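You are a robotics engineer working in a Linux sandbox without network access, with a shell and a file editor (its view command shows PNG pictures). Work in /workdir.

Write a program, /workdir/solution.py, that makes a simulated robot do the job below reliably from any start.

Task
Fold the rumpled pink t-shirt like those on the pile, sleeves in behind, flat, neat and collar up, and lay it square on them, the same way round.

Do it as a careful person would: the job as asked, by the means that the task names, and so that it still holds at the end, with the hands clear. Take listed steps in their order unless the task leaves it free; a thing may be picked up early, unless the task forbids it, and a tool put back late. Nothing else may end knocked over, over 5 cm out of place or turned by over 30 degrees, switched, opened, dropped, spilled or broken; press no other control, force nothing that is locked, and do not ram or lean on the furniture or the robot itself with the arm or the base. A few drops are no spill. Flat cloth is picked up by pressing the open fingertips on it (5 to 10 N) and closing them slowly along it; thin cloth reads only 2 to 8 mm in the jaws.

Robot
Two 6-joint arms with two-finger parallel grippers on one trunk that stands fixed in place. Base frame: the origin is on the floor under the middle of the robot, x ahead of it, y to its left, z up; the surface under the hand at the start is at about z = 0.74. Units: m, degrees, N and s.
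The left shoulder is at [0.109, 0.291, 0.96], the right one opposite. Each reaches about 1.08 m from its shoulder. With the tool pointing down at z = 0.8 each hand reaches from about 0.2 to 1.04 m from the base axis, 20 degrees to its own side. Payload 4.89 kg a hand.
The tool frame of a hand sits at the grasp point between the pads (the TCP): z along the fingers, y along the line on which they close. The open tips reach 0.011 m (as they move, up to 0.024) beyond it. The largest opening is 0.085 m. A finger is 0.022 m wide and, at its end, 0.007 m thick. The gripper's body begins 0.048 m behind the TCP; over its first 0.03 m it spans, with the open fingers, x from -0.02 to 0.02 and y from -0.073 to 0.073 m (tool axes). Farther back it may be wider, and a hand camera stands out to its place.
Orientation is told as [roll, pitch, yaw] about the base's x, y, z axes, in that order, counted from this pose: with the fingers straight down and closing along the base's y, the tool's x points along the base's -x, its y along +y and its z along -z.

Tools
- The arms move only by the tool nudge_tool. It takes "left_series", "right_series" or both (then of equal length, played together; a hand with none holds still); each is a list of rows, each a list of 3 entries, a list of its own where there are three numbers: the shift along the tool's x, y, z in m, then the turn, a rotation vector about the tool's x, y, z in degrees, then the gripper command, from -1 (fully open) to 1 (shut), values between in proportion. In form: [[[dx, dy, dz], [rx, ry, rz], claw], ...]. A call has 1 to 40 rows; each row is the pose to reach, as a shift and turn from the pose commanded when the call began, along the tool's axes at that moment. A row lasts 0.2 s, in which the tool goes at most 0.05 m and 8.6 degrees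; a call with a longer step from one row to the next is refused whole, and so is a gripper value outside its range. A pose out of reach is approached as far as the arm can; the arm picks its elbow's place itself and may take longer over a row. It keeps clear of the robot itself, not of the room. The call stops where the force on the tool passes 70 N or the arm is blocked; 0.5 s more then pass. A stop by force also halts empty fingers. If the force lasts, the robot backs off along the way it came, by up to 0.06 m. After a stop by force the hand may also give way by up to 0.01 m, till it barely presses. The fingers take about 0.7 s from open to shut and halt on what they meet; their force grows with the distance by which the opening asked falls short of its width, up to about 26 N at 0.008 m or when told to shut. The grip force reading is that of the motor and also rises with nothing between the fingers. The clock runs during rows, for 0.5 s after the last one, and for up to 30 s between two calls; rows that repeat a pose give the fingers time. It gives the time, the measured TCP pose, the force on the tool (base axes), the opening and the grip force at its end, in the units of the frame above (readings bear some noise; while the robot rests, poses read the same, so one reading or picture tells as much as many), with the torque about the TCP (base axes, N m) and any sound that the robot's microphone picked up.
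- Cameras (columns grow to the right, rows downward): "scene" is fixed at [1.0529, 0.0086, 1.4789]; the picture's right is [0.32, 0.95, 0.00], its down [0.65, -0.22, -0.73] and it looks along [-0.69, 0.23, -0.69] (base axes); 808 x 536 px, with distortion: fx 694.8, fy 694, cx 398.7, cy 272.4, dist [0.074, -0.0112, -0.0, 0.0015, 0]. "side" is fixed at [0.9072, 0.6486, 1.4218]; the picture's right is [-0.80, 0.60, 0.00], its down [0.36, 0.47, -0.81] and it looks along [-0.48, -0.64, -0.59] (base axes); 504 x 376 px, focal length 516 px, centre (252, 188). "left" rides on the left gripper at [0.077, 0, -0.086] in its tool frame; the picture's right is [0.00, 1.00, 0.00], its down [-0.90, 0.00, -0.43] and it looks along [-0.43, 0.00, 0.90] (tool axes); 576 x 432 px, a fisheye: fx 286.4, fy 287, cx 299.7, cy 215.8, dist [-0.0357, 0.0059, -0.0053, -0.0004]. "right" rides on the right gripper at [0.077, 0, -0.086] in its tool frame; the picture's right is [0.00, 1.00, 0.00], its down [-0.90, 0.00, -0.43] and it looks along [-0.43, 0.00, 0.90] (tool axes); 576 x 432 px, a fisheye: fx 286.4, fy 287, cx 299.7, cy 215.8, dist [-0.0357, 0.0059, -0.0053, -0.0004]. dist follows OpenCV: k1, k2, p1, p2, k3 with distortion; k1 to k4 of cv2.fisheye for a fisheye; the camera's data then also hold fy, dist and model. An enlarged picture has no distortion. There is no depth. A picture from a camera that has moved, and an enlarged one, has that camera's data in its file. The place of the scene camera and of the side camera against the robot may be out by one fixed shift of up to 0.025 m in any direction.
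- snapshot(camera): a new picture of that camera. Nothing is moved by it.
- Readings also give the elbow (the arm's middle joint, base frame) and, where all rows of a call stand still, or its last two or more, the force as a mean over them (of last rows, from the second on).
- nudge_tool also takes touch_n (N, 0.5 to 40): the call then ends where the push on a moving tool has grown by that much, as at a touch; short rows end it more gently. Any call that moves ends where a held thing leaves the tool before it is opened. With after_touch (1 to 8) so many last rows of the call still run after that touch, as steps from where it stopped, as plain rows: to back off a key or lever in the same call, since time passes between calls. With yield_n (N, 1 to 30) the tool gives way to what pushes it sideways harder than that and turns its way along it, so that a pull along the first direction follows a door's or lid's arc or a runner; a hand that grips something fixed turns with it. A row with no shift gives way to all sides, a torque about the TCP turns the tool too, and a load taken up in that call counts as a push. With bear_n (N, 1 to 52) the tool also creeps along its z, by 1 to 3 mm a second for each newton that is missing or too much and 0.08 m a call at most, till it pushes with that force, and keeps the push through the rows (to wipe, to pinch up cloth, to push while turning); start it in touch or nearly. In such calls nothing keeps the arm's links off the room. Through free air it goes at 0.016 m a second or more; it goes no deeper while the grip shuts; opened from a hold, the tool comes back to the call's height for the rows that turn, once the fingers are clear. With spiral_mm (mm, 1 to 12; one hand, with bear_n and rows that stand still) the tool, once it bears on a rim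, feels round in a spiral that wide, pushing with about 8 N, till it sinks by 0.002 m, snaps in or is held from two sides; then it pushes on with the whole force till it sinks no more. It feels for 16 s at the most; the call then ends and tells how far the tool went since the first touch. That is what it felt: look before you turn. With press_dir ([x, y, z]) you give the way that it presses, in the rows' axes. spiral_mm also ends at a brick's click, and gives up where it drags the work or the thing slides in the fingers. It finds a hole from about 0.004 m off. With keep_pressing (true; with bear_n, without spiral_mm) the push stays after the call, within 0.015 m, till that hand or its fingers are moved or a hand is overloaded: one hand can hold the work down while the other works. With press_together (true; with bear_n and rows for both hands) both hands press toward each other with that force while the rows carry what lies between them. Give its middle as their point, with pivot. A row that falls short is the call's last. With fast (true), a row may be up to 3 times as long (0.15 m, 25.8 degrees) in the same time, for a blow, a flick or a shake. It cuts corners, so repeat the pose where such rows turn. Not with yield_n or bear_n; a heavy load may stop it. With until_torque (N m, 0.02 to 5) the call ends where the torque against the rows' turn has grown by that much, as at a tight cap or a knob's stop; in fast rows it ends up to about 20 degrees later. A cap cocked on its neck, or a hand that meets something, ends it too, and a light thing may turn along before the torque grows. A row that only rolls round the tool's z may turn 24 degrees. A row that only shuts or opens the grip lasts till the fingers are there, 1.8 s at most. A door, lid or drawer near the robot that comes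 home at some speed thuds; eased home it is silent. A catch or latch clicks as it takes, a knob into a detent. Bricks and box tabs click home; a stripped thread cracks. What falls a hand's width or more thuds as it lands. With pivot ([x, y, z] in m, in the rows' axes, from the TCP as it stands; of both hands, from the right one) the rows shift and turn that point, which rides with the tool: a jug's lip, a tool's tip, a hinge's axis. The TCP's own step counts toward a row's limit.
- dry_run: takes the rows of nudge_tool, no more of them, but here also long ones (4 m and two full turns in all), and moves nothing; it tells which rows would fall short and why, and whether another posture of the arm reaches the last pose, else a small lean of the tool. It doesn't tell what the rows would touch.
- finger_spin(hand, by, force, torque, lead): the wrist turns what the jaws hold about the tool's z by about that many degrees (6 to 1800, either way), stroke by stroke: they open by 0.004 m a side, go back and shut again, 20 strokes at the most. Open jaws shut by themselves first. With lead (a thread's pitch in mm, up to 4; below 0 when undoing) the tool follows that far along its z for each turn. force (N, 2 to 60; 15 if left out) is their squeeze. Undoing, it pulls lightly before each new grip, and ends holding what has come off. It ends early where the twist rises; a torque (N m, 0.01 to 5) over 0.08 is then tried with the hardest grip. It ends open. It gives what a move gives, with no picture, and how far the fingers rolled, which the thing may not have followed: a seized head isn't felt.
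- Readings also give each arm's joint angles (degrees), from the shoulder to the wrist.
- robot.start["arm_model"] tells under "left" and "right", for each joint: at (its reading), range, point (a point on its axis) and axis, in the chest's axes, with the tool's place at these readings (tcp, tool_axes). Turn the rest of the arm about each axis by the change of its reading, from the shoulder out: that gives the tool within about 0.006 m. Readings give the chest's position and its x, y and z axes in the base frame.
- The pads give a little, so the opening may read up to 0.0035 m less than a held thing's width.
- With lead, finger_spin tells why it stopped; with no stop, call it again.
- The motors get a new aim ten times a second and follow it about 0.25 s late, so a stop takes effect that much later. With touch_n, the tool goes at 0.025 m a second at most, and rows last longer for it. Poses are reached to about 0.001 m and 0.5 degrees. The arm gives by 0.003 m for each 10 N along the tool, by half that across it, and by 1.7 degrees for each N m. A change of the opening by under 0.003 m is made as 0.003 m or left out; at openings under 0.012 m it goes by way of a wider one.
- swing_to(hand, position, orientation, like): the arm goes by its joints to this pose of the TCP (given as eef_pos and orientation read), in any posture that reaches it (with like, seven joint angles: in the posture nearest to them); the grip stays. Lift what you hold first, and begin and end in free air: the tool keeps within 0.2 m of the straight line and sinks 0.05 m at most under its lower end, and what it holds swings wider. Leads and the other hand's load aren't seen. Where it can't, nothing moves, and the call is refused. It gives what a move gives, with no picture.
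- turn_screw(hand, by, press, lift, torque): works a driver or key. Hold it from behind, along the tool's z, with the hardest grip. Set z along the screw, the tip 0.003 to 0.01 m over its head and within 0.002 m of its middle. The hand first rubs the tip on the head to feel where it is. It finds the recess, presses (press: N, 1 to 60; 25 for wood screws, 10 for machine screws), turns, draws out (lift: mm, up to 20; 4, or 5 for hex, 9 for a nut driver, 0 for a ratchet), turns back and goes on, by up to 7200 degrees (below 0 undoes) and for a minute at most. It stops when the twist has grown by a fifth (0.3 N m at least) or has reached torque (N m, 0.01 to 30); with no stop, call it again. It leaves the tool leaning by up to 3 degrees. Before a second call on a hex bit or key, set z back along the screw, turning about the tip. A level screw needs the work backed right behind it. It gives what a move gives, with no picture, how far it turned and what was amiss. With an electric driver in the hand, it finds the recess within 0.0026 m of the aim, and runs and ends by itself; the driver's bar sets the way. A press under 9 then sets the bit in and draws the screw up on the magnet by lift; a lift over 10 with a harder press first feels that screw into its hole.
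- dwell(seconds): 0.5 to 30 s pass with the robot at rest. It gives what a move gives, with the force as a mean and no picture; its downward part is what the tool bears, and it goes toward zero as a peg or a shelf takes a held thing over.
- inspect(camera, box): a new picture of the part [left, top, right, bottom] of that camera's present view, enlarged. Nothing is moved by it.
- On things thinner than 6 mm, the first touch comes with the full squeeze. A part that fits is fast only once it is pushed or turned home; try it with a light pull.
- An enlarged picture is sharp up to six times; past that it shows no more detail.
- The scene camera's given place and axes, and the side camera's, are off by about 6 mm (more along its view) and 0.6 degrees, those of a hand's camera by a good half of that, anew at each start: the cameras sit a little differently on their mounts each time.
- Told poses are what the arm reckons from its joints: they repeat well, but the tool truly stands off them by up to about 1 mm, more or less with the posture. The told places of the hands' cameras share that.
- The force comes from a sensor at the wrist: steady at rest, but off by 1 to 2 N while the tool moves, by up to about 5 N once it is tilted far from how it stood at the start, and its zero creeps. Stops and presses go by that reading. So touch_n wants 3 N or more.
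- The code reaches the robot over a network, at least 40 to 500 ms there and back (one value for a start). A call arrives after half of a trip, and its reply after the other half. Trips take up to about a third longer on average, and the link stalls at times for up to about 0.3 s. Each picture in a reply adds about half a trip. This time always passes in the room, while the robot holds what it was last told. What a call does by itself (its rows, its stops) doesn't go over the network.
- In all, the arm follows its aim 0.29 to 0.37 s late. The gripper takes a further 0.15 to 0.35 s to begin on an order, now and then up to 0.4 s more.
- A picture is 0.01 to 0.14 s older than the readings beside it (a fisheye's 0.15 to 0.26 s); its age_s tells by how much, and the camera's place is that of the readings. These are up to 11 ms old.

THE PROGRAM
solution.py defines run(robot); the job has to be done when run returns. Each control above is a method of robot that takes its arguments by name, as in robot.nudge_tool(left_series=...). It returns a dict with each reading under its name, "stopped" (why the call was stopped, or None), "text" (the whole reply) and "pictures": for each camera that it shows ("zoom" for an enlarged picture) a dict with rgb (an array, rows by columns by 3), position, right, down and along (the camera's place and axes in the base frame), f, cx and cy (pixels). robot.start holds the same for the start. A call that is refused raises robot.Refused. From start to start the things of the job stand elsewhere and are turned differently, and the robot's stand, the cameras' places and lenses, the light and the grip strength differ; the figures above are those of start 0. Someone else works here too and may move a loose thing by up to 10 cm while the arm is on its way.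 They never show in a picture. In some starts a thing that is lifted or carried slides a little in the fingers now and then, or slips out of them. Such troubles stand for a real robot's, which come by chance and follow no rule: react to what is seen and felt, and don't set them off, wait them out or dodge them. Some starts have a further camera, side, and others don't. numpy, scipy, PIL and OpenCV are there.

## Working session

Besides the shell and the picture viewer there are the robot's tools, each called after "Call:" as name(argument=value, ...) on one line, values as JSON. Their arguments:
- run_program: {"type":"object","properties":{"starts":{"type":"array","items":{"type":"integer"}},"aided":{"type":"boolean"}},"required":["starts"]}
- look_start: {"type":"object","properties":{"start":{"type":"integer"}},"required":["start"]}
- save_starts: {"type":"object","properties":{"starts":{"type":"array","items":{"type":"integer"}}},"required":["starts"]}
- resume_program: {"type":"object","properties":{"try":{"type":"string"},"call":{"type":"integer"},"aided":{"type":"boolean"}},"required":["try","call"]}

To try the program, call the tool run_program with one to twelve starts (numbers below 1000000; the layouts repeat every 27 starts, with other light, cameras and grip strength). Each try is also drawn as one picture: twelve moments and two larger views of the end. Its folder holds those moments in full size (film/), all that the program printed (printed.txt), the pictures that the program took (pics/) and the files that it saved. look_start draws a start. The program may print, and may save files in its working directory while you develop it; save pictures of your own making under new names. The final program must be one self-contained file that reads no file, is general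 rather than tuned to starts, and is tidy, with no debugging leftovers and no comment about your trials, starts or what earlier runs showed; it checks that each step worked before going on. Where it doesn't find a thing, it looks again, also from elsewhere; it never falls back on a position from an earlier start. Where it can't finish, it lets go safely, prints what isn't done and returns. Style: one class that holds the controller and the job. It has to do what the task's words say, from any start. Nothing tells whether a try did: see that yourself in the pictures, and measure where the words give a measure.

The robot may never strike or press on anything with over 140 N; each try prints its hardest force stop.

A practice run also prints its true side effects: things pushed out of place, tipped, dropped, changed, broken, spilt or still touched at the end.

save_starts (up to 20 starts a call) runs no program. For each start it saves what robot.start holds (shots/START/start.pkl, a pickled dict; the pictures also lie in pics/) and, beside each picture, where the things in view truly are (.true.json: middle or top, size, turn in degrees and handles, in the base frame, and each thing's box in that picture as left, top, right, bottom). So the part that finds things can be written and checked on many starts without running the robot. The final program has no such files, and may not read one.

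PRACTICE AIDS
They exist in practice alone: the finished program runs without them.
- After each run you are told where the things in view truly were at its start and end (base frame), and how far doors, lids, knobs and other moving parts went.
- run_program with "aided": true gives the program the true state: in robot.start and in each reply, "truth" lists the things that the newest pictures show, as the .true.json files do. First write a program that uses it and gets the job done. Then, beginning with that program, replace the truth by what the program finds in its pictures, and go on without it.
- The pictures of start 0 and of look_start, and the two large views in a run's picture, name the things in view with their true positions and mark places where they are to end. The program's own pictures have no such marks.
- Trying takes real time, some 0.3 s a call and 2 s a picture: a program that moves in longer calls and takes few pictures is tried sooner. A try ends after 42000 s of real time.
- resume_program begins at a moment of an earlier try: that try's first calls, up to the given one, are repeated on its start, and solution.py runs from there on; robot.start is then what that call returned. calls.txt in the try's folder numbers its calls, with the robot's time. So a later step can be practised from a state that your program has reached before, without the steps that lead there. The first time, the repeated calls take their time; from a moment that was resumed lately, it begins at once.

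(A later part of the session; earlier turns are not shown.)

```bash
cd /workdir; cat dev/fit.py; cat dev/e3.py
```

```text
# Half of a t-shirt's pattern: across from its middle, up from its hem.
HEM, ARMPIT, CUFF, TIP, SHOULDER, COLLAR, NECK = np.array(
    [[0.147, 0.0], [0.147, 0.255], [0.188, 0.222], [0.245, 0.297], [0.142, 0.378], [0.052, 0.425], [0.0, 0.412]])
MIRROR = np.array([-1.0, 1.0])
MIDDLE = np.array([0.0, 0.22])


def whole(half):
    half = np.array(half)
    return np.vstack([half, (half * MIRROR)[::-1]])


def resample(ring, count):
    ring = np.vstack([ring, ring[:1]])
    s = np.r_[0, np.cumsum(np.linalg.norm(np.diff(ring, axis=0), axis=1))]
    t = np.linspace(0, s[-1], count, endpoint=False)
    return np.c_[np.interp(t, s, ring[:, 0]), np.interp(t, s, ring[:, 1])]


def contour(grid, mask):
    ring = max(cv2.findContours(mask.astype("u1"), cv2.RETR_EXTERNAL, cv2.CHAIN_APPROX_NONE)[0], key=len)
    return grid.low + grid.cell * ring[:, 0, ::-1]


def cplx(p):
    p = np.asarray(p, float)
    return p[..., 0] + 1j * p[..., 1]


def flat(z):
    return np.stack([np.real(z), np.imag(z)], -1)


def lookup(grid, field, z):
    i = np.clip(((z.real - grid.low[0]) / grid.cell + 0.5).astype("i4"), 0, grid.shape[0] - 1)
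    j = np.clip(((z.imag - grid.low[1]) / grid.cell + 0.5).astype("i4"), 0, grid.shape[1] - 1)
    return field[i, j]


def outside(grid, mask):
    return (ndimage.distance_transform_edt(~mask) * grid.cell).astype("f4")


class Pattern:
    """Explains an outline on the table as the shirt's pattern, folded along up to two lines.

    A lay is a row (x, y, turn, then a normal's angle and an offset for each fold line); points are complex numbers.
    """

    def __init__(self):
        self.grid = g = Grid([-0.6, -0.4], [0.6, 0.8], 0.003)
        self.ring = whole([HEM, ARMPIT, CUFF, TIP, SHOULDER, COLLAR, NECK])
        body = whole([HEM, ARMPIT, SHOULDER, COLLAR, NECK])
        self.cloth = g.fill(self.ring)
        armhole = np.linalg.norm(np.stack([abs(g.xy[..., 0]), g.xy[..., 1]], -1) - (ARMPIT + SHOULDER) / 2, axis=-1)
        self.off_cloth = outside(g, self.cloth)
        self.off = np.minimum(self.off_cloth, 0.008 + np.maximum(armhole - 0.125, 0)).astype("f4")
        sleeve = resample(np.array([ARMPIT, CUFF, TIP, SHOULDER]), 14)[1:-4]
        self.points = cplx(np.vstack([resample(body, 70), sleeve, sleeve * MIRROR])).astype("c8")
        self.weights = np.r_[np.ones(70), np.full(2 * len(sleeve), 0.35)].astype("f4")

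    @staticmethod
    def creases(lays):
        for k in range(3, lays.shape[1], 2):
            yield np.exp(1j * lays[:, k:k + 1]).astype("c8"), lays[:, k + 1:k + 2].astype("f4")

    def forward(self, lays, z):
        z = (z - cplx(MIDDLE)).astype("c8")[None]
        for n, d in self.creases(lays):
            z = z - 2 * n * np.maximum((z * n.conj()).real - d, 0)
        return z * np.exp(1j * lays[:, 2:3]).astype("c8") + cplx(lays[:, :2]).astype("c8")[:, None]

    def backward(self, lays, z):
        """The pattern points that lie at z, layer by layer, each with how far z is beyond the folds."""
        z = (z.astype("c8")[None] - cplx(lays[:, :2]).astype("c8")[:, None]) * np.exp(-1j * lays[:, 2:3]).astype("c8")
        layers = [(z, np.float32(0))]
        for n, d in list(self.creases(lays))[::-1]:
            unfolded = []
            for z, beyond in layers:
                s = (z * n.conj()).real - d
                beyond = np.maximum(beyond, s)
                unfolded += [(z, beyond), (z - 2 * n * s, beyond)]
            layers = unfolded
        return [(z + np.complex64(cplx(MIDDLE)), beyond) for z, beyond in layers]

    def misfit(self, lays, grid, off_mask, rim):
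        over = np.minimum(lookup(grid, off_mask, self.forward(lays, self.points)), 0.05)
        bare = np.min([np.maximum(lookup(self.grid, self.off, z), b) for z, b in self.backward(lays, rim)], 0)
        bare = np.minimum(bare, 0.05)
        return np.sqrt((over * over) @ self.weights / self.weights.sum() + 2 * (bare * bare).mean(1))

    def fit(self, grid, mask, folds, seeds=6000, keep=48):
        """The best lays with so many folds, and their misfits."""
        rng = np.random.default_rng(folds)
        off_mask = outside(grid, mask)
        rim = cplx(resample(contour(grid, mask), 90))
        lays = np.zeros((seeds, 3 + 2 * folds))
        lays[:, 2] = rng.uniform(0, 2 * np.pi, seeds)
        lays[:, 3::2] = rng.uniform(0, 2 * np.pi, (seeds, folds))
        lays[:, 4::2] = rng.uniform(0, 0.2, (seeds, folds))
        z = flat(self.forward(lays, self.points))
        edge = flat(rim)
        lays[:, :2] = (edge.max(0) + edge.min(0)) / 2 - (z.max(1) + z.min(1)) / 2
        cost = self.misfit(lays, grid, off_mask, rim)
        scale = np.array([0.01, 0.01, 0.07] + [0.1, 0.012] * folds)
        for count, rounds, tries, step in ((6 * keep, 8, 10, 1.3), (keep, 10, 24, 0.7), (keep // 4, 14, 40, 0.3)):
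            best = np.argsort(cost)[:count]
            lays, cost = lays[best], cost[best]
            for _ in range(rounds):
                near = lays[:, None] + step * scale * rng.normal(size=(count, tries, len(scale))) * rng.uniform(0.1, 1, (count, tries, 1))
                c = self.misfit(near.reshape(-1, len(scale)), grid, off_mask, rim).reshape(count, tries)
                i, j = np.arange(count), c.argmin(1)
                better = c[i, j] < cost
                lays[better], cost[better] = near[i, j][better], c[i, j][better]
        best = np.argsort(cost)
        return lays[best], cost[best]


def cross(a, b):
    return a[0] * b[1] - a[1] * b[0]


class Exp(Core):
    # ---- grasping
    def stance(self, hand, xy, closing, play=45, prefer=None, splay=0.0):
        """(yaw, lean) for a pinch at xy with both fingertips on the table, or None."""
        home = self.heading(hand, xy) if prefer is None else prefer
        best = None
        for off in np.arange(-play, play + 1, 7.5):
            for flip in (-180, 0, 180):
                yaw = home + wrap(closing + off - 90 - home, 180) + flip
                for lean in sorted(np.arange(-35, 36, 2.5), key=lambda l: abs(l - splay)):
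                    cost = abs(off) + 0.7 * abs(lean - splay) + 0.25 * abs(yaw - home)
                    if best and cost >= best[0]:
                        break
                    if self.slack(hand, at(xy, 0.02), attitude(yaw, lean)) > 0.004:
                        best = (cost, yaw, lean)
                        break
        return best

    def touch_height(self, hand, R, opening):
        """TCP height at which the lower fingertip meets the table."""
        return self.level[hand] - tip_length(opening) * R[2, 2] + 0.011 * abs(R[2, 0]) + (opening / 2 + 0.007) * abs(R[2, 1])

    def tip_pose(self, hand, xy, R, opening, clear):
        """TCP position that has the middle of the fingertips over xy, `clear` above the table."""
        return at(xy - tip_length(opening) * R[:2, 2], self.touch_height(hand, R, opening) + clear)

    def pinch(self, grips, opening=0.045, layers=1, above=0.06, tag="pinch"):
        """grips: hand -> (xy, tool axes)"""
        ways = {}
        for h, (xy, R) in grips.items():
            clear = 0.0012 * (layers - 1)
            low = self.tip_pose(h, xy, R, opening, clear)
            shut = at(low, self.touch_height(h, R, 0.015) + clear)
            jog = 0.0012 * unit(at(R[:2, 0], 0))
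            start = self.pos(h)
            way = [(start + UP * max(0, 0.1 - start[2]), None, None)] if min(self.pos(k)[2] for k in grips) < 0.09 else []
            ways[h] = way + [(low + above * UP, R, opening), (low + 0.012 * UP, None, None, 2), (low + 0.002 * UP,), (low,), (low + jog,),
                       (low, None, 0.65 * opening), ((low + shut) / 2 + jog, None, 0.3 * opening), (shut, None, 0.0), (shut + jog,), (shut,)]
            self.yaw[h] = bearing(np.cross(R[:, 1], UP))
        ok = self.move(ways, speed=0.45, tag=tag)
        return ok and all(self.holds(h) for h in grips)

    def holds(self, hand):
        return self.width(hand) > 0.0008

    def let_go(self, sweeps, opening=0.03, tag="let go"):
        ways = {}
        for h, d in sweeps.items():
            p = self.pos(h)
            jog = at(0.0012 * unit(d), 0)
            ways[h] = [(p + jog, None, opening), (p + 2 * jog,), (p + 3 * jog,), (p + at(d, 0.006), None, None, 2), (p + at(1.3 * d, 0.07),)]
        self.move(ways, speed=0.4, tag=tag)

    def carry_pose(self, hand, p, lean=0.0, toward=0.0):
        base = attitude(self.yaw[hand], lean, toward)
        out = bearing(p[:2] - self.shoulder(hand)[:2])
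        d = along(out)
        options = [turn([d[1], -d[0], 0], extra) @ base for extra in range(0, 76, 3)]
        options = [R for R in options if R[2, 2] < -0.15]
        R = next((R for R in options if self.slack(hand, p, R) > 0.008), max(options, key=lambda R: self.slack(hand, p, R)))
        if self.slack(hand, p, R) < 0:
            note("   UNREACHABLE", hand, np.round(p, 3), self.slack(hand, p, R))
        return p, R

    def low_pose(self, hand, xy, clear, lean=0.0, toward=0.0):
        R = self.carry_pose(hand, at(xy, 0.025 + clear), lean, toward)[1]
        return self.tip_pose(hand, xy, R, 0.006, clear), R

    # ---- looking
    def look(self, tag):
        C = np.array([self.near + 0.21, self.mid])
        self.move({h: [(self.pos(h) + 0.08 * UP if self.pos(h)[2] < 0.07 else None, None, OPEN), self.overlook(h, C)] for h in HANDS}, speed=0.6, tag="look")
        pics = [self.picture(h) for h in HANDS]
        mask, rgbs = self.cloth(pics)
        self.keep(tag, pics, mask, rgbs)
        self.rgbs = rgbs
        return mask

    def rim_at(self, mask, xy, radius=0.025):
        """The outline point nearest to xy, and the outward direction there."""
        ring = contour(self.grid, mask)
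        p = ring[np.argmin(np.linalg.norm(ring - xy, axis=1))]
        pts = self.grid.xy[mask]
        return p, unit(p - pts[np.linalg.norm(pts - p, axis=1) < radius].mean(0))

    # ---- spreading
    def string_out(self, hand):
        other = OTHER[hand]
        C, way = self.centre, np.array([0.0, SIDE[hand]])
        p0, q0 = self.pos(hand), self.pos(other)
        self.yaw[hand] += np.clip(wrap(self.heading(hand, C) - self.yaw[hand]), -60, 60)
        top, end = at(C - 0.10 * way, 0.54), at(C + 0.20 * way, 0.14)
        view = self.overlook(other, C - 0.06 * way, 0.40, 0.12)
        wait = (at(C - 0.36 * way - [0.02, 0], 0.33), view[1])
        self.move({hand: [(p0 + 0.002 * UP,), (p0 + 0.02 * UP, None, None, 2), (p0 + 0.15 * UP,), self.carry_pose(hand, top), (top + 0.002 * UP, None, None, 2),
                          self.carry_pose(hand, top - 0.07 * UP), self.carry_pose(hand, (top + end) / 2 - 0.035 * UP) + (None, 3), self.carry_pose(hand, end) + (None, 3)],
                   other: [(q0 + 0.002 * UP, None, OPEN), (q0 + 0.01 * UP,), (q0 + 0.06 * UP,) if q0[2] < 0.3 else (), wait, (), (), (), view]}, speed=0.45, tag="string")
        if not self.holds(hand):
            return None
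        pic = self.picture(other)
        mask, rgbs = self.cloth([pic], 0.008)
        pts = self.grid.xy[mask]
        d = np.linalg.norm(pts - end[:2], axis=1) * ((pts - end[:2]) @ way < -0.03)
        tip = pts[np.argmax(d)]
        out = unit(tip - pts[np.linalg.norm(pts - tip, axis=1) < 0.06].mean(0))
        self.keep("tip", [pic], mask, rgbs, [tip, tip - 0.025 * out])
        note("length", d.max())
        return tip, out, d.max()

    def funnel(self, mask):
        pts = self.grid.xy[mask]
        ring = contour(self.grid, mask)
        c = pts.mean(0)
        for tip in ring[np.argsort(-np.linalg.norm(ring - c, axis=1))][::5]:
            out = unit(tip - c)
            xy = tip - 0.03 * out
            options = [(s[0] - 100 * self.slack(h, at(xy, 0.02), attitude(self.heading(h, xy))), h, s) for h in HANDS if (s := self.stance(h, xy, bearing(out) + 90))]
            if options and xy.min() > 0.02:
                break
        _, hand, s = min(options)
        if not self.pinch({hand: (xy, attitude(*s[1:]))}, 0.05, layers=4, above=0.1):
            return False
        for k in range(2):
            found = self.string_out(hand)
            if not found:
                return False
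            tip, out, length = found
            other, xy = OTHER[hand], tip - 0.025 * out
            s = self.stance(other, xy, bearing(out) + 90)
            if not s or length < 0.16 or not self.pinch({other: (xy, attitude(*s[1:]))}, 0.05, layers=2):
                return False
            hand = other
        for h in HANDS:
            self.yaw[h] += np.clip(wrap(self.heading(h, self.centre) - self.yaw[h]), -30, 30)
        return self.spread(0.37, 0.30, -1, self.near + 0.05, reach=0.11)

    def spread(self, gap, drop, way, finish, reach=0.045, lean=25):
        """Both hands hold the shirt: raise it, pull it taut and lay it by drawing along the table."""
        def spot(h, u):
            return np.array([u, self.mid + SIDE[h] * gap / 2])
        start = finish - way * (drop + 0.04)
        while min(self.slack(h, *self.carry_pose(h, at(spot(h, start), drop + 0.04))) for h in HANDS) < 0.01:
            start -= 0.01
        while way > 0 and min(self.slack(h, at(spot(h, finish), 0.03), attitude(self.yaw[h], 40, bearing(spot(h, finish) - self.shoulder(h)[:2]))) for h in HANDS) < 0.005:
            finish -= 0.01
        hold = np.clip(start, self.near + 0.08, self.near + 0.3)
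        self.move({h: [(self.pos(h) + 0.1 * UP,), self.carry_pose(h, at(spot(h, hold), drop + 0.13))] for h in HANDS}, speed=0.35, tag="raise")
        if not all(map(self.holds, HANDS)):
            return False
        self.move({h: [(self.pos(h) + [0, SIDE[h] * reach, 0],)] for h in HANDS}, speed=0.05, touch_n=3, tag="taut")
        gap = self.pos("left")[1] - self.pos("right")[1] - 0.012
        note("gap", gap)
        toward = 0 if way < 0 else 180
        self.move({h: [self.carry_pose(h, at(spot(h, start), drop + 0.06)),
                       self.carry_pose(h, at(spot(h, start + way * 0.04), drop - 0.01)) + (None, 2),
                       self.carry_pose(h, at(spot(h, finish - way * 0.05), 0.05), lean, toward) + (None, 8),
                       self.low_pose(h, spot(h, finish), 0.004, lean, toward) + (None, 2)] for h in HANDS}, speed=0.3, tag="lay")
        self.let_go({h: np.array([0.025 * way, 0.0]) for h in HANDS})
        return True

    def read(self, mask):
        fits = [self.pattern.fit(self.grid, mask, k, seeds=n) for k, n in enumerate((600, 6000, 14000))]
        scores = [c[0] + 0.0016 * k for k, (l, c) in enumerate(fits)]
        k = int(np.argmin(scores))
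        lay = fits[k][0][0]
        note("fits", [round(float(c[0]) * 1000, 1) for l, c in fits], "k", k, np.round(lay, 3).tolist(), "area %.3f white %.4f" % (mask.sum() * 4e-6, self.white.sum() * 4e-6))
        return lay, fits[k][1][0], fits[0][0][0], fits[0][1][0]

    def handles(self, mask, lay, line, ideal):
        """For both halves of the shirt, the best place to take it on this line of the pattern."""
        P = self.pattern
        found = []
        for side in (1, -1):
< truncated lines 297-309 >
...ere))
                cost = abs(abs(q[i][0]) - ideal) + 3 * max(0, off - 0.012) + 3 * max(0, apart - 0.06) + (1 if (edge - 0.015 * out).min() < 0.0 else 0)
                if best is None or cost < best[0]:
                    step = flat(P.forward(lay[None], cplx([q[i] + 0.01 * inward, q[i] + 0.01 * inward - [0.02 * side, 0]]))[0])
                    best = (cost, q[i], edge, out, bearing(step[1] - step[0]))
            found.append(best)
        return found

    def relay(self, mask, lay, face_up, end):
        plans = []
        for name, line, ideal, bias in (("top", (COLLAR, TIP), self.ideal, 0.0), ("hem", ([0.03, 0.0], HEM), HEM[0], 0.03)):
            pair = sorted(self.handles(mask, lay, np.array(line), ideal), key=lambda f: -f[2][1])
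            grips, cost = {}, sum(f[0] for f in pair) + (0 if name == end else 0.08)
            for h, (c, q, edge, out, inner) in zip(HANDS, pair):
                corner = name == "hem" and abs(q[0]) > HEM[0] - 0.02
                xy = edge - (0.012 if corner else 0.004) * out
                s = self.stance(h, xy, bearing(out), 90, prefer=self.heading(h, xy) - 45 * SIDE[h])
                if s:
                    if abs(wrap(s[1] + 90 - bearing(out), 180)) > 40:
                        xy = edge - 0.016 * out
                    grips[h] = (xy, attitude(*s[1:]))
                cost += 0.001 * s[0] if s else 1
            cost += 1 if np.linalg.norm(pair[0][2] - pair[1][2]) < 0.15 else 0
            cost += 0.3 if pair[0][2][1] - pair[1][2][1] < 0.06 else 0
            plans.append((cost, name, pair, grips))
        cost, name, pair, grips = min(plans, key=lambda p: p[0])
        note("plans", [(p[1], round(p[0], 3), [np.round(f[1], 3).tolist() for f in p[2]]) for p in plans])
        if cost > 0.9:
            return None
        im = self.rgbs[0].copy()
        for p in flat(self.pattern.forward(lay[None], cplx(resample(self.pattern.ring, 300)))[0]):
            im[tuple(np.clip(np.round(self.grid.index(p)).astype(int), 0, np.array(self.grid.shape) - 1))] = 0
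        for xy, R in grips.values():
            cv2.line(im, *[tuple(int(c) for c in self.grid.index(xy + s * 0.022 * R[:2, 1])[::-1]) for s in (-1, 1)], (255, 255, 0), 2)
        cv2.imwrite("k%02d_zplan.jpg" % (self.saved - 1), im[::-1, ::-1, ::-1])
        if not self.pinch(grips):
            return False
        for h, f in zip(HANDS, pair):
            twist = wrap(-90 * SIDE[h] - f[4])
            home = self.heading(h, self.centre)
            self.yaw[h] = home + np.clip(wrap(self.yaw[h] - home) + twist, -140, 140)
        far = (pair[0][2][0] + pair[1][2][0]) / 2 > self.grid.xy[mask][:, 0].mean()
        way = -1 if face_up is None or face_up == far else 1
        y = (pair[0][1][1] + pair[1][1][1]) / 2
        drop = y - 0.02 if name == "top" else COLLAR[1] - 0.02
        lead = COLLAR[1] - drop
        finish = self.near + lead if way < 0 else self.near + drop
        gap = np.linalg.norm(pair[0][1] - pair[1][1]) - 0.07
        note("relay", name, "far", far, "way", way, "gap", gap)
        return self.spread(gap, drop, way, finish)

    # ---- folding
    def frame(self, lay):
        ex, ey = along(np.degrees(lay[2])), along(np.degrees(lay[2]) + 90)
        o = lay[:2] - MIDDLE[1] * ey
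        return o, np.array([ex, ey])

    def flap_way(self, h, start, goal, inward, peak, clear, lean=25):
        toward = bearing(-inward)
        way = []
        for s, z, l in ((0.08, 0.45, 0), (0.3, 0.88, 0.2), (0.55, 0.95, 0.5), (0.82, 0.55, 0.9)):
            way.append(self.carry_pose(h, at(start + s * (goal - start), 0.024 + clear + z * peak), l * lean, toward) + (None, 2 if peak > 0.06 else 1))
        return way + [self.low_pose(h, goal, clear, lean, toward) + (None, 2)]

    def side_grips(self, mask, o, E, side):
        q = (contour(self.grid, mask) - o) @ E.T * [side, 1]
        corner = q[np.argmax(q @ [1, -1])]
        level = corner[1] + 0.02
        edge = q[abs(q[:, 1] - level) < 0.004][:, 0].max()
        upper = q[(q[:, 1] > 0.19) & (q[:, 0] > 0.1)]
        d = unit(TIP - SHOULDER)
        end = upper[upper @ d > (upper @ d).max() - 0.025].mean(0)
        if end[0] < 0.17:
            d = np.array([1.0, 0.0])
            end = np.array([upper[abs(upper[:, 1] - 0.3) < 0.004][:, 0].max(), 0.3])
        note("side", side, "corner", np.round(corner, 3), "edge %.3f" % edge, "cuff", np.round(end, 3))
        return np.array([edge, level]), end, d

    def fold_sides(self, mask, lay):
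        o, E = self.frame(lay)
        f = 0.088
        def world(q, side):
            return o + (q * [side, 1]) @ E
        jobs = []
        for side in (1, -1):
            hem, cuff, d = self.side_grips(mask, o, E, side)
            inward = -side * E[0]
            own = "left" if inward[1] < 0 else "right"
            op = 0.035
            held = hem - [0.02, 0]
            jobs.append(dict(kind="hem", own=own, inward=inward, xy=world(held + [op / 2, 0], side), closing=bearing(inward),
                             goal=world(np.array([2 * f - held[0] + 0.004, held[1] - 0.004]), side), peak=0.8 * (held[0] - f)))
            held = cuff - 0.025 * d
            jobs.append(dict(kind="cuff", own=own, inward=inward, xy=world(held + op / 2 * d, side), closing=bearing((d * [side, 1]) @ E),
                             goal=world(np.array([2 * f - held[0] + 0.006, held[1]]), side), peak=0.75 * (held[0] - f)))
        if self.paired:
            for a, b in (jobs[:2], jobs[2:]):
                nearer, farther = sorted((a, b), key=lambda j: j["xy"][0])
                who = {a["own"]: farther, OTHER[a["own"]]: nearer}
                grips = {}
                for h, j in who.items():
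                    if j is nearer and j["kind"] == "cuff":
                        xy = j["xy"] + 0.012 * j["inward"]
                        grips[h] = (xy, attitude(bearing(-j["inward"]) * 0.8, 25))
                    else:
                        grips[h] = (j["xy"], attitude(*self.stance(h, j["xy"], j["closing"])[1:]))
                self.pinch(grips, op)
                for h, j in who.items():
                    if j["kind"] == "cuff" and j is farther:
                        self.yaw[h] += 2 * wrap(bearing(j["inward"]) - j["closing"], 180)
                self.move({h: self.flap_way(h, j["xy"], j["goal"], j["inward"], j["peak"], 0.006) for h, j in who.items()}, speed=0.25, tag="side")
                self.let_go({h: 0.02 * j["inward"] for h, j in who.items()}, 0.025)
                self.look("side")
        else:
            for kind in ("cuff", "hem"):
                who = {j["own"]: j for j in jobs if j["kind"] == kind}
                self.pinch({h: (j["xy"], attitude(*self.stance(h, j["xy"], j["closing"])[1:])) for h, j in who.items()}, op)
                for h, j in who.items():
                    if kind == "cuff":
                        self.yaw[h] += 2 * wrap(bearing(j["inward"]) - j["closing"], 180)
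                    self.move({h: self.flap_way(h, j["xy"], j["goal"], j["inward"], j["peak"], 0.006, 15)}, speed=0.25, tag="side")
                    self.let_go({h: 0.015 * j["inward"]}, 0.025)
                    if h == list(who)[0]:
                        self.move({h: [self.carry_pose(h, self.pos(h) + at(-0.25 * j["inward"] - [0.03, 0], 0.05))]}, speed=0.6, tag="aside")
                self.look("side")
        return o, E

    def fold_half(self, mask, o, E):
        collar_near = E[1][0] < 0
        ahead = -E[1] if collar_near else E[1]
        left = np.array([-ahead[1], ahead[0]])
        ring = contour(self.grid, mask)
        a, b = (ring - o) @ ahead, (ring - o) @ left
        centre = (b.max() + b.min()) / 2 if not collar_near else 0.0
        first, last = a.min(), a.max()
        note("strip length %.3f width %.3f collar near %s" % (last - first, b.max() - b.min(), collar_near))
        top = 0.222
        crease = first + top if collar_near else last - top
        pull = max(0.0, (o + crease * ahead)[0] - (self.near + 0.06)) if self.near < 0.1 else 0.0
        op = 0.045
        grips, ways, goals = {}, {}, {}
        for h in HANDS:
            lane = centre + SIDE[h] * 0.068
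            edge = a[abs(b - lane) < 0.006].min()
            held = edge + 0.03
            xy = o + (held - op / 2) * ahead + lane * left
            yaw = bearing(ahead) - 90 * SIDE[h]
            grips[h] = (xy, attitude(yaw, 12))
            goals[h] = (xy, o + (2 * crease - held - 0.008 - pull) * ahead + lane * left, crease - held)
        self.pinch(grips, op, layers=2)
        for h, (xy, goal, radius) in goals.items():
            splay = bearing(-SIDE[h] * left)
            def pose(p, lean):
                d = 12 * along(splay) - lean * ahead
                return self.carry_pose(h, p, np.linalg.norm(d), bearing(d))
            xy = xy - pull * ahead
            way = [pose(at(xy + 0.02 * ahead, 0.06), 0) + (None, 2 + int(pull / 0.04))]
            for s, z, l in ((0.25, 0.72, 0), (0.5, 0.9, 0), (0.75, 0.65, 8), (0.92, 0.25, 15)):
                way.append(pose(at(xy + s * (goal - xy), 0.03 + z * radius), l) + (None, 2))
            R = pose(at(goal, 0.035), 15)[1]
            ways[h] = way + [(self.tip_pose(h, goal, R, 0.008, 0.012), R, None, 2)]
        self.move(ways, speed=0.25, tag="half")
        self.let_go({h: 0.02 * ahead for h in HANDS})
        return ahead, collar_near

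    def find_pile(self):
        target = self.pile_outline.mean(0)
        pose = self.overlook("left", target, 0.40, -0.03)
        self.move({"left": [pose + (OPEN,)]}, speed=0.5, tag="pile")
        pic = self.picture("left")
        g = Grid(target - 0.25, target + 0.25, 0.002)
        rgb = sample(pic, g.points(0.038))[0]
        blue, pink, white = colours(rgb)
        m = ndimage.binary_fill_holes(opened(pink | white, 4))
        m = min(blobs(opened(m, 12), 5000), key=lambda m: np.linalg.norm(g.xy[m].mean(0) - target))
        (cx, cy), (w, l), ang = cv2.minAreaRect(g.xy[m].astype("f4"))
        ang = wrap(ang + (90 if l > w else 0), 180)
        self.keep("pile", [pic])
        note("pile", cx, cy, w, l, ang)
        return np.array([cx, cy]), along(ang)

    def transfer(self, mask, ahead, face_up):
        h = "left"
        pts = self.grid.xy[mask]
        rect = cv2.minAreaRect(pts.astype("f4"))
        ahead = along(bearing(ahead) + wrap(rect[2] - bearing(ahead), 90))
        left = np.array([-ahead[1], ahead[0]])
        a, b = pts @ ahead, pts @ left
        mid = (np.percentile(b, 3) + np.percentile(b, 97)) / 2
        lane = abs(b - mid) < 0.012
        note("packet %.3f x %.3f" % (np.ptp(a), np.ptp(b)))
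        centre, axis = self.find_pile()
        self.move({"right": [(np.array([self.near + 0.1, 0.0, 0.4]),)]}, speed=0.6)
        op, depth = 0.06, 0.04
        if self.by_collar:
            held = a[lane].max() - depth
            out, hang = ahead, held - a.min()
        else:
            held = a[lane].min() + depth
            out, hang = -ahead, a.max() - held
        xy = held * ahead + mid * left + op / 2 * out
        yaw = bearing(ahead) + (90 if not face_up else -90)
        R = attitude(yaw, self.scoop, bearing(-out))
        self.pinch({h: (xy, R)}, op, layers=2)
        self.yaw[h] = yaw
        way = 1 if self.by_collar else -1
        top = 0.045
        free_end = centre - way * 0.1145 * axis
        finish = free_end + way * hang * axis
        start = free_end - way * 0.015 * axis
        toward = bearing(-way * axis)
        up = [self.carry_pose(h, at(xy - 0.1 * out, top + hang + 0.06)) + (None, 5)]
        self.yaw[h] = bearing(axis) - 90
        self.move({h: up + [self.carry_pose(h, at(start, top + hang + 0.05), 10, toward) + (None, 10)]}, speed=0.3, tag="carry")
        self.keep("carry", [self.picture(c) for c in ("scene", "side", "right")])
        self.move({h: [self.carry_pose(h, at(start + way * 0.03 * axis, top + hang), 15, toward) + (None, 2),
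                       self.carry_pose(h, at(finish - way * 0.03 * axis, top + 0.06), 25, toward) + (None, 6),
                       self.low_pose(h, finish, top + 0.006, 25, toward) + (None, 2)]}, speed=0.25, tag="place")
        self.let_go({h: 0.02 * way * axis}, 0.04)
        self.move({h: [(self.pos(h) + 0.2 * UP,)]}, speed=0.5)
        self.find_pile()

    def drop(self):
        holding = [h for h in HANDS if self.grip[h] < 0.02]
        if holding:
            self.move({h: [(None, None, OPEN)] for h in holding}, tag="drop")

    def go(self, n, v):
        self.paired, self.by_collar, self.scoop = v % 2, (v // 2) % 2, (10, 25, 18)[v % 3]
        self.ideal = (0.14, 0.17, 0.155)[v % 3]
        note("variant", v, "paired", self.paired, "collar", self.by_collar, "scoop", self.scoop, "ideal", self.ideal)
        self.pattern, self.yaw = Pattern(), {}
        self.survey()
        robot = self.local([0, 0, 0])[:2]
        fwd = self.axes[0, :2]
        self.near = 0.03
        self.mid = float(np.clip((robot + 0.85 * fwd)[1], 0.245, max(0.245, self.span - 0.26)))
        while (np.array([self.near, self.mid]) - robot) @ fwd < 0.40:
            self.near += 0.01
        self.centre = np.array([self.near + 0.18, self.mid])
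        note("near", self.near, "mid", self.mid)
        pics = []
        for yaw, back, z in ((-45, 0.05, 0.36), (0, 0.2, 0.32), (45, 0.08, 0.42)):
            self.move({h: [self.carry_pose(h, at(self.centre + [-back, 0.2 * SIDE[h]], z)) for self.yaw[h] in [yaw + bearing(fwd)]] for h in HANDS}, speed=0.5, tag="calib")
            self.keep("calib", [self.picture(h) for h in HANDS])
        for h in HANDS:
            ok = [p for p in self.bare if p[1] < self.span - 0.04 and p[0] > self.near and self.slack(h, at(p, 0.02), attitude(self.heading(h, p))) > 0.02]
            self.feel_table({h: min(ok, key=lambda p: np.linalg.norm(p - self.centre - [0, 0.15 * SIDE[h]]))})
        relays = 0
        for k in range(7):
            mask = self.look("state")
            lay, misfit, flat_lay, flat_misfit = self.read(mask)
            area = mask.sum() * 4e-6
            face_up = self.white.sum() * 4e-6 > 0.002 if area > 0.105 else None
            if flat_misfit < (0.0075 if relays < 3 else 0.011) and face_up is False:
                break
            done = None
            if misfit < 0.009 and area > 0.06:
                relays += 1
                done = self.relay(mask, lay, face_up, "top")
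            if done is None:
                done = self.funnel(mask)
            if not done:
                note("FAILED")
                self.drop()
        else:
            return
        o, E = self.fold_sides(mask, flat_lay)
        mask = self.cloth([self.picture(h) for h in HANDS])[0]
        ahead, face_up = self.fold_half(mask, o, E)
        mask = self.look("packet")
        self.transfer(mask, ahead, face_up)


BATCH = [0, 1, 2, 3, 4, 6, 9, 13, 14, 16, 22, 25]


def run(robot):
    n = IDS.get(tuple(robot.start["left_eef_pos"][:2]), 0)
    Exp(robot).go(n, BATCH.index(n) if n in BATCH else 0)
```

```bash
cd /workdir; cat dev/fake.py; cat dev/fake2.py; sed -n 172,196p dev/e3.py; grep -E "fits|relay|plans" /tmp/fake/log.txt | tail -20
```

```text
"""Kinematic stand-in for the robot: catches code errors before a slow try."""
import pickle, numpy as np, copy, sys, os, importlib.util
from scipy.spatial.transform import Rotation as Ro
DOWN=np.diag([-1.,1,-1])
class Fake:
    class Refused(Exception): pass
    def __init__(s,n):
        s.start=pickle.load(open(f'/workdir/shots/{n}/start.pkl','rb')); s.st=copy.deepcopy(s.start); s.st['pictures']={}
    def nudge_tool(s,left_series=None,right_series=None,fast=False,**k):
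        for h,rows in (('left',left_series),('right',right_series)):
            if not rows: continue
            assert len(rows)<=40
            p=np.zeros(3); r=Ro.identity()
            for d,rv,c in rows:
                q=Ro.from_rotvec(rv,degrees=True)
                assert np.linalg.norm(np.array(d)-p)<=(0.15 if fast else 0.05),(d,p)
                assert np.degrees((r.inv()*q).magnitude())<=(25.8 if fast else 8.6)
                assert -1<=c<=1
                p=np.array(d); r=q
            R=Ro.from_euler('xyz',s.st[h+'_orientation'],degrees=True).as_matrix()@DOWN
            s.st[h+'_eef_pos']=(np.array(s.st[h+'_eef_pos'])+R@p).tolist()
            s.st[h+'_orientation']=Ro.from_matrix(R@r.as_matrix()@DOWN).as_euler('xyz',degrees=True).tolist()
            s.st[h+'_grip_width']=max(0.004,(1-c)/2*0.085); n=len(rows)
        s.st['clock']+=0.2*n+0.7
        return copy.deepcopy(s.st)
    def snapshot(s,camera): return dict(s.st,pictures={camera:s.start['pictures'][camera]})
    def inspect(s,camera,box): return dict(s.st,pictures={'zoom':s.start['pictures'][camera]})
    def dwell(s,seconds): return copy.deepcopy(s.st)
if __name__=='__main__':
    sp=importlib.util.spec_from_file_location('sol','/workdir/solution.py'); m=importlib.util.module_from_spec(sp); sp.loader.exec_module(m)
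    os.makedirs('/tmp/fake',exist_ok=True); os.chdir('/tmp/fake')
    for n in sys.argv[1:]: m.run(Fake(int(n)))
"""Feeds drawn shirt states through the steps on the kinematic stand-in."""
import sys,os,importlib.util,numpy as np,pickle
sys.path.insert(0,'/workdir/dev')
from fake import Fake
sp=importlib.util.spec_from_file_location('sol','/workdir/solution.py'); m=importlib.util.module_from_spec(sp); sp.loader.exec_module(m)
os.makedirs('/tmp/fake',exist_ok=True); os.chdir('/tmp/fake')
for n in map(int,sys.argv[1:]):
  for flip in (0,1):
    open('log.txt','a').write('=== %d %d\n'%(n,flip))
    e=m.Exp(Fake(n)); real=e.cloth; cnt=[0]
    def read_table(pics,e=e):
        for k in (n,0):
            try: return m.Core.read_table(e,pics)
            except Exception as x: print('rt',x); raise
    def cloth(pics,height=0.004,e=e):
        mask,rgbs=real(pics,height); g=e.grid
        def shirt(ring,sg): return g.fill(np.array([e.near+0.2125,e.mid])+sg*(ring-[0,0.2125])[:,::-1])
        if len(pics)==1: return shirt(np.array([[-.12,.18],[.12,.18],[.12,.26],[-.12,.26]]),1),rgbs
        cnt[0]+=1; sg=1 if flip else -1
        e.white=np.zeros(g.shape,bool)
        if cnt[0]==1: return shirt(np.array([[-.08,.1],[.08,.1],[.08,.26],[-.08,.26]]),1),rgbs
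        if cnt[0]==2:
            mask=shirt(e.pattern.ring,-sg); e.white=mask; return mask,rgbs
        if cnt[0]==3: return shirt(e.pattern.ring,sg),rgbs
        if cnt[0]<=6: return shirt(np.array([[-.09,0],[.09,0],[.09,.42],[-.09,.42]]),1),rgbs
        return shirt(np.array([[-.09,0.05],[.09,0.05],[.09,.28],[-.09,.28]]),1),rgbs
    e.cloth=cloth
    e.find_pile=lambda e=e:(e.pile,np.array([1.,0]))
    e.go(n,n+flip)
        note("fits", [round(float(c[0]) * 1000, 1) for l, c in fits], "k", k, np.round(lay, 3).tolist(), "area %.3f white %.4f" % (mask.sum() * 4e-6, self.white.sum() * 4e-6))
        return lay, fits[k][1][0], fits[0][0][0], fits[0][1][0]

    def handles(self, mask, lay, line, ideal):
        """For both halves of the shirt, the best place to take it on this line of the pattern."""
        P = self.pattern
        found = []
        for side in (1, -1):
            q = np.linspace(line[0], line[1], 16) * [side, 1]
            inward = unit(np.array([line[1][1] - line[0][1], line[0][0] - line[1][0]]))
            inward = inward * np.sign(inward @ (MIDDLE - line[0])) * [side, 1]
            z = P.forward(lay[None], cplx(q))[0]
            best = None
            for i in range(len(q)):
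                edge, out = self.rim_at(mask, flat(z[i]))
                off = np.linalg.norm(edge - flat(z[i]))
                probe = cplx(edge - 0.012 * out) + np.array([0, 0.015, -0.015, 0.015j, -0.015j])
                apart = 0.0
                for layer, beyond in P.backward(lay[None], probe):
                    there = (lookup(P.grid, P.off_cloth, layer) < 0.004) & (beyond < 0.004)
                    apart = max(apart, np.max(np.abs(layer - cplx(q[i])) * there))
                cost = abs(abs(q[i][0]) - ideal) + 3 * max(0, off - 0.012) + 3 * max(0, apart - 0.06) + (1 if (edge - 0.015 * out).min() < 0.0 else 0)
                if best is None or cost < best[0]:
                    step = flat(P.forward(lay[None], cplx([q[i] + 0.01 * inward, q[i] + 0.01 * inward - [0.02 * side, 0]]))[0])
                    best = (cost, q[i], edge, out, bearing(step[1] - step[0]))
plans [('top', np.float64(0.162), [[0.091, 0.399], [-0.116, 0.382]]), ('hem', np.float64(0.195), [[0.1, 0.0], [-0.124, 0.0]])]
relay top far False way -1 gap 0.13763592067740968
fits [40.0, 27.2, 4.8] k 2 [0.279, 0.205, 2.107, 4.427, 0.017, 2.649, 0.031] area 0.042 white 0.0000
fits [42.8, 34.7, 12.1] k 2 [0.069, 0.332, 1.629, 0.007, 0.022, 1.639, -0.012] area 0.026 white 0.0000
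fits [0.9, 0.9, 0.9] k 0 [0.235, 0.274, 1.571] area 0.138 white 0.1379
plans [('top', np.float64(0.019), [[0.155, 0.357], [-0.155, 0.357]]), ('hem', np.float64(0.113), [[0.147, 0.0], [-0.147, 0.0]])]
relay top far False way 1 gap 0.23986666666666667
fits [0.8, 0.9, 0.8] k 0 [0.252, 0.275, 4.713] area 0.138 white 0.0000
plans [('top', np.float64(0.017), [[-0.155, 0.357], [0.155, 0.357]]), ('hem', np.float64(0.096), [[-0.147, 0.0], [0.147, 0.0]])]
relay top far True way 1 gap 0.23986666666666667
fits [33.1, 8.2, 2.4] k 2 [0.229, 0.284, 1.571, -0.001, 0.083, 3.13, 0.102] area 0.077 white 0.0000
plans [('top', np.float64(0.132), [[0.091, 0.399], [-0.116, 0.382]]), ('hem', np.float64(0.195), [[0.1, 0.0], [-0.124, 0.0]])]
relay top far False way -1 gap 0.13763592067740968
fits [33.1, 8.2, 2.4] k 2 [0.229, 0.284, 1.571, -0.001, 0.083, 3.13, 0.102] area 0.077 white 0.0000
plans [('top', np.float64(0.132), [[0.091, 0.399], [-0.116, 0.382]]), ('hem', np.float64(0.195), [[0.1, 0.0], [-0.124, 0.0]])]
relay top far False way -1 gap 0.13763592067740968
fits [33.1, 8.2, 2.4] k 2 [0.229, 0.284, 1.571, -0.001, 0.083, 3.13, 0.102] area 0.077 white 0.0000
plans [('top', np.float64(0.132), [[0.091, 0.399], [-0.116, 0.382]]), ('hem', np.float64(0.195), [[0.1, 0.0], [-0.124, 0.0]])]
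relay top far False way -1 gap 0.13763592067740968
fits [40.0, 27.2, 4.8] k 2 [0.279, 0.205, 2.107, 4.427, 0.017, 2.649, 0.031] area 0.042 white 0.0000
```

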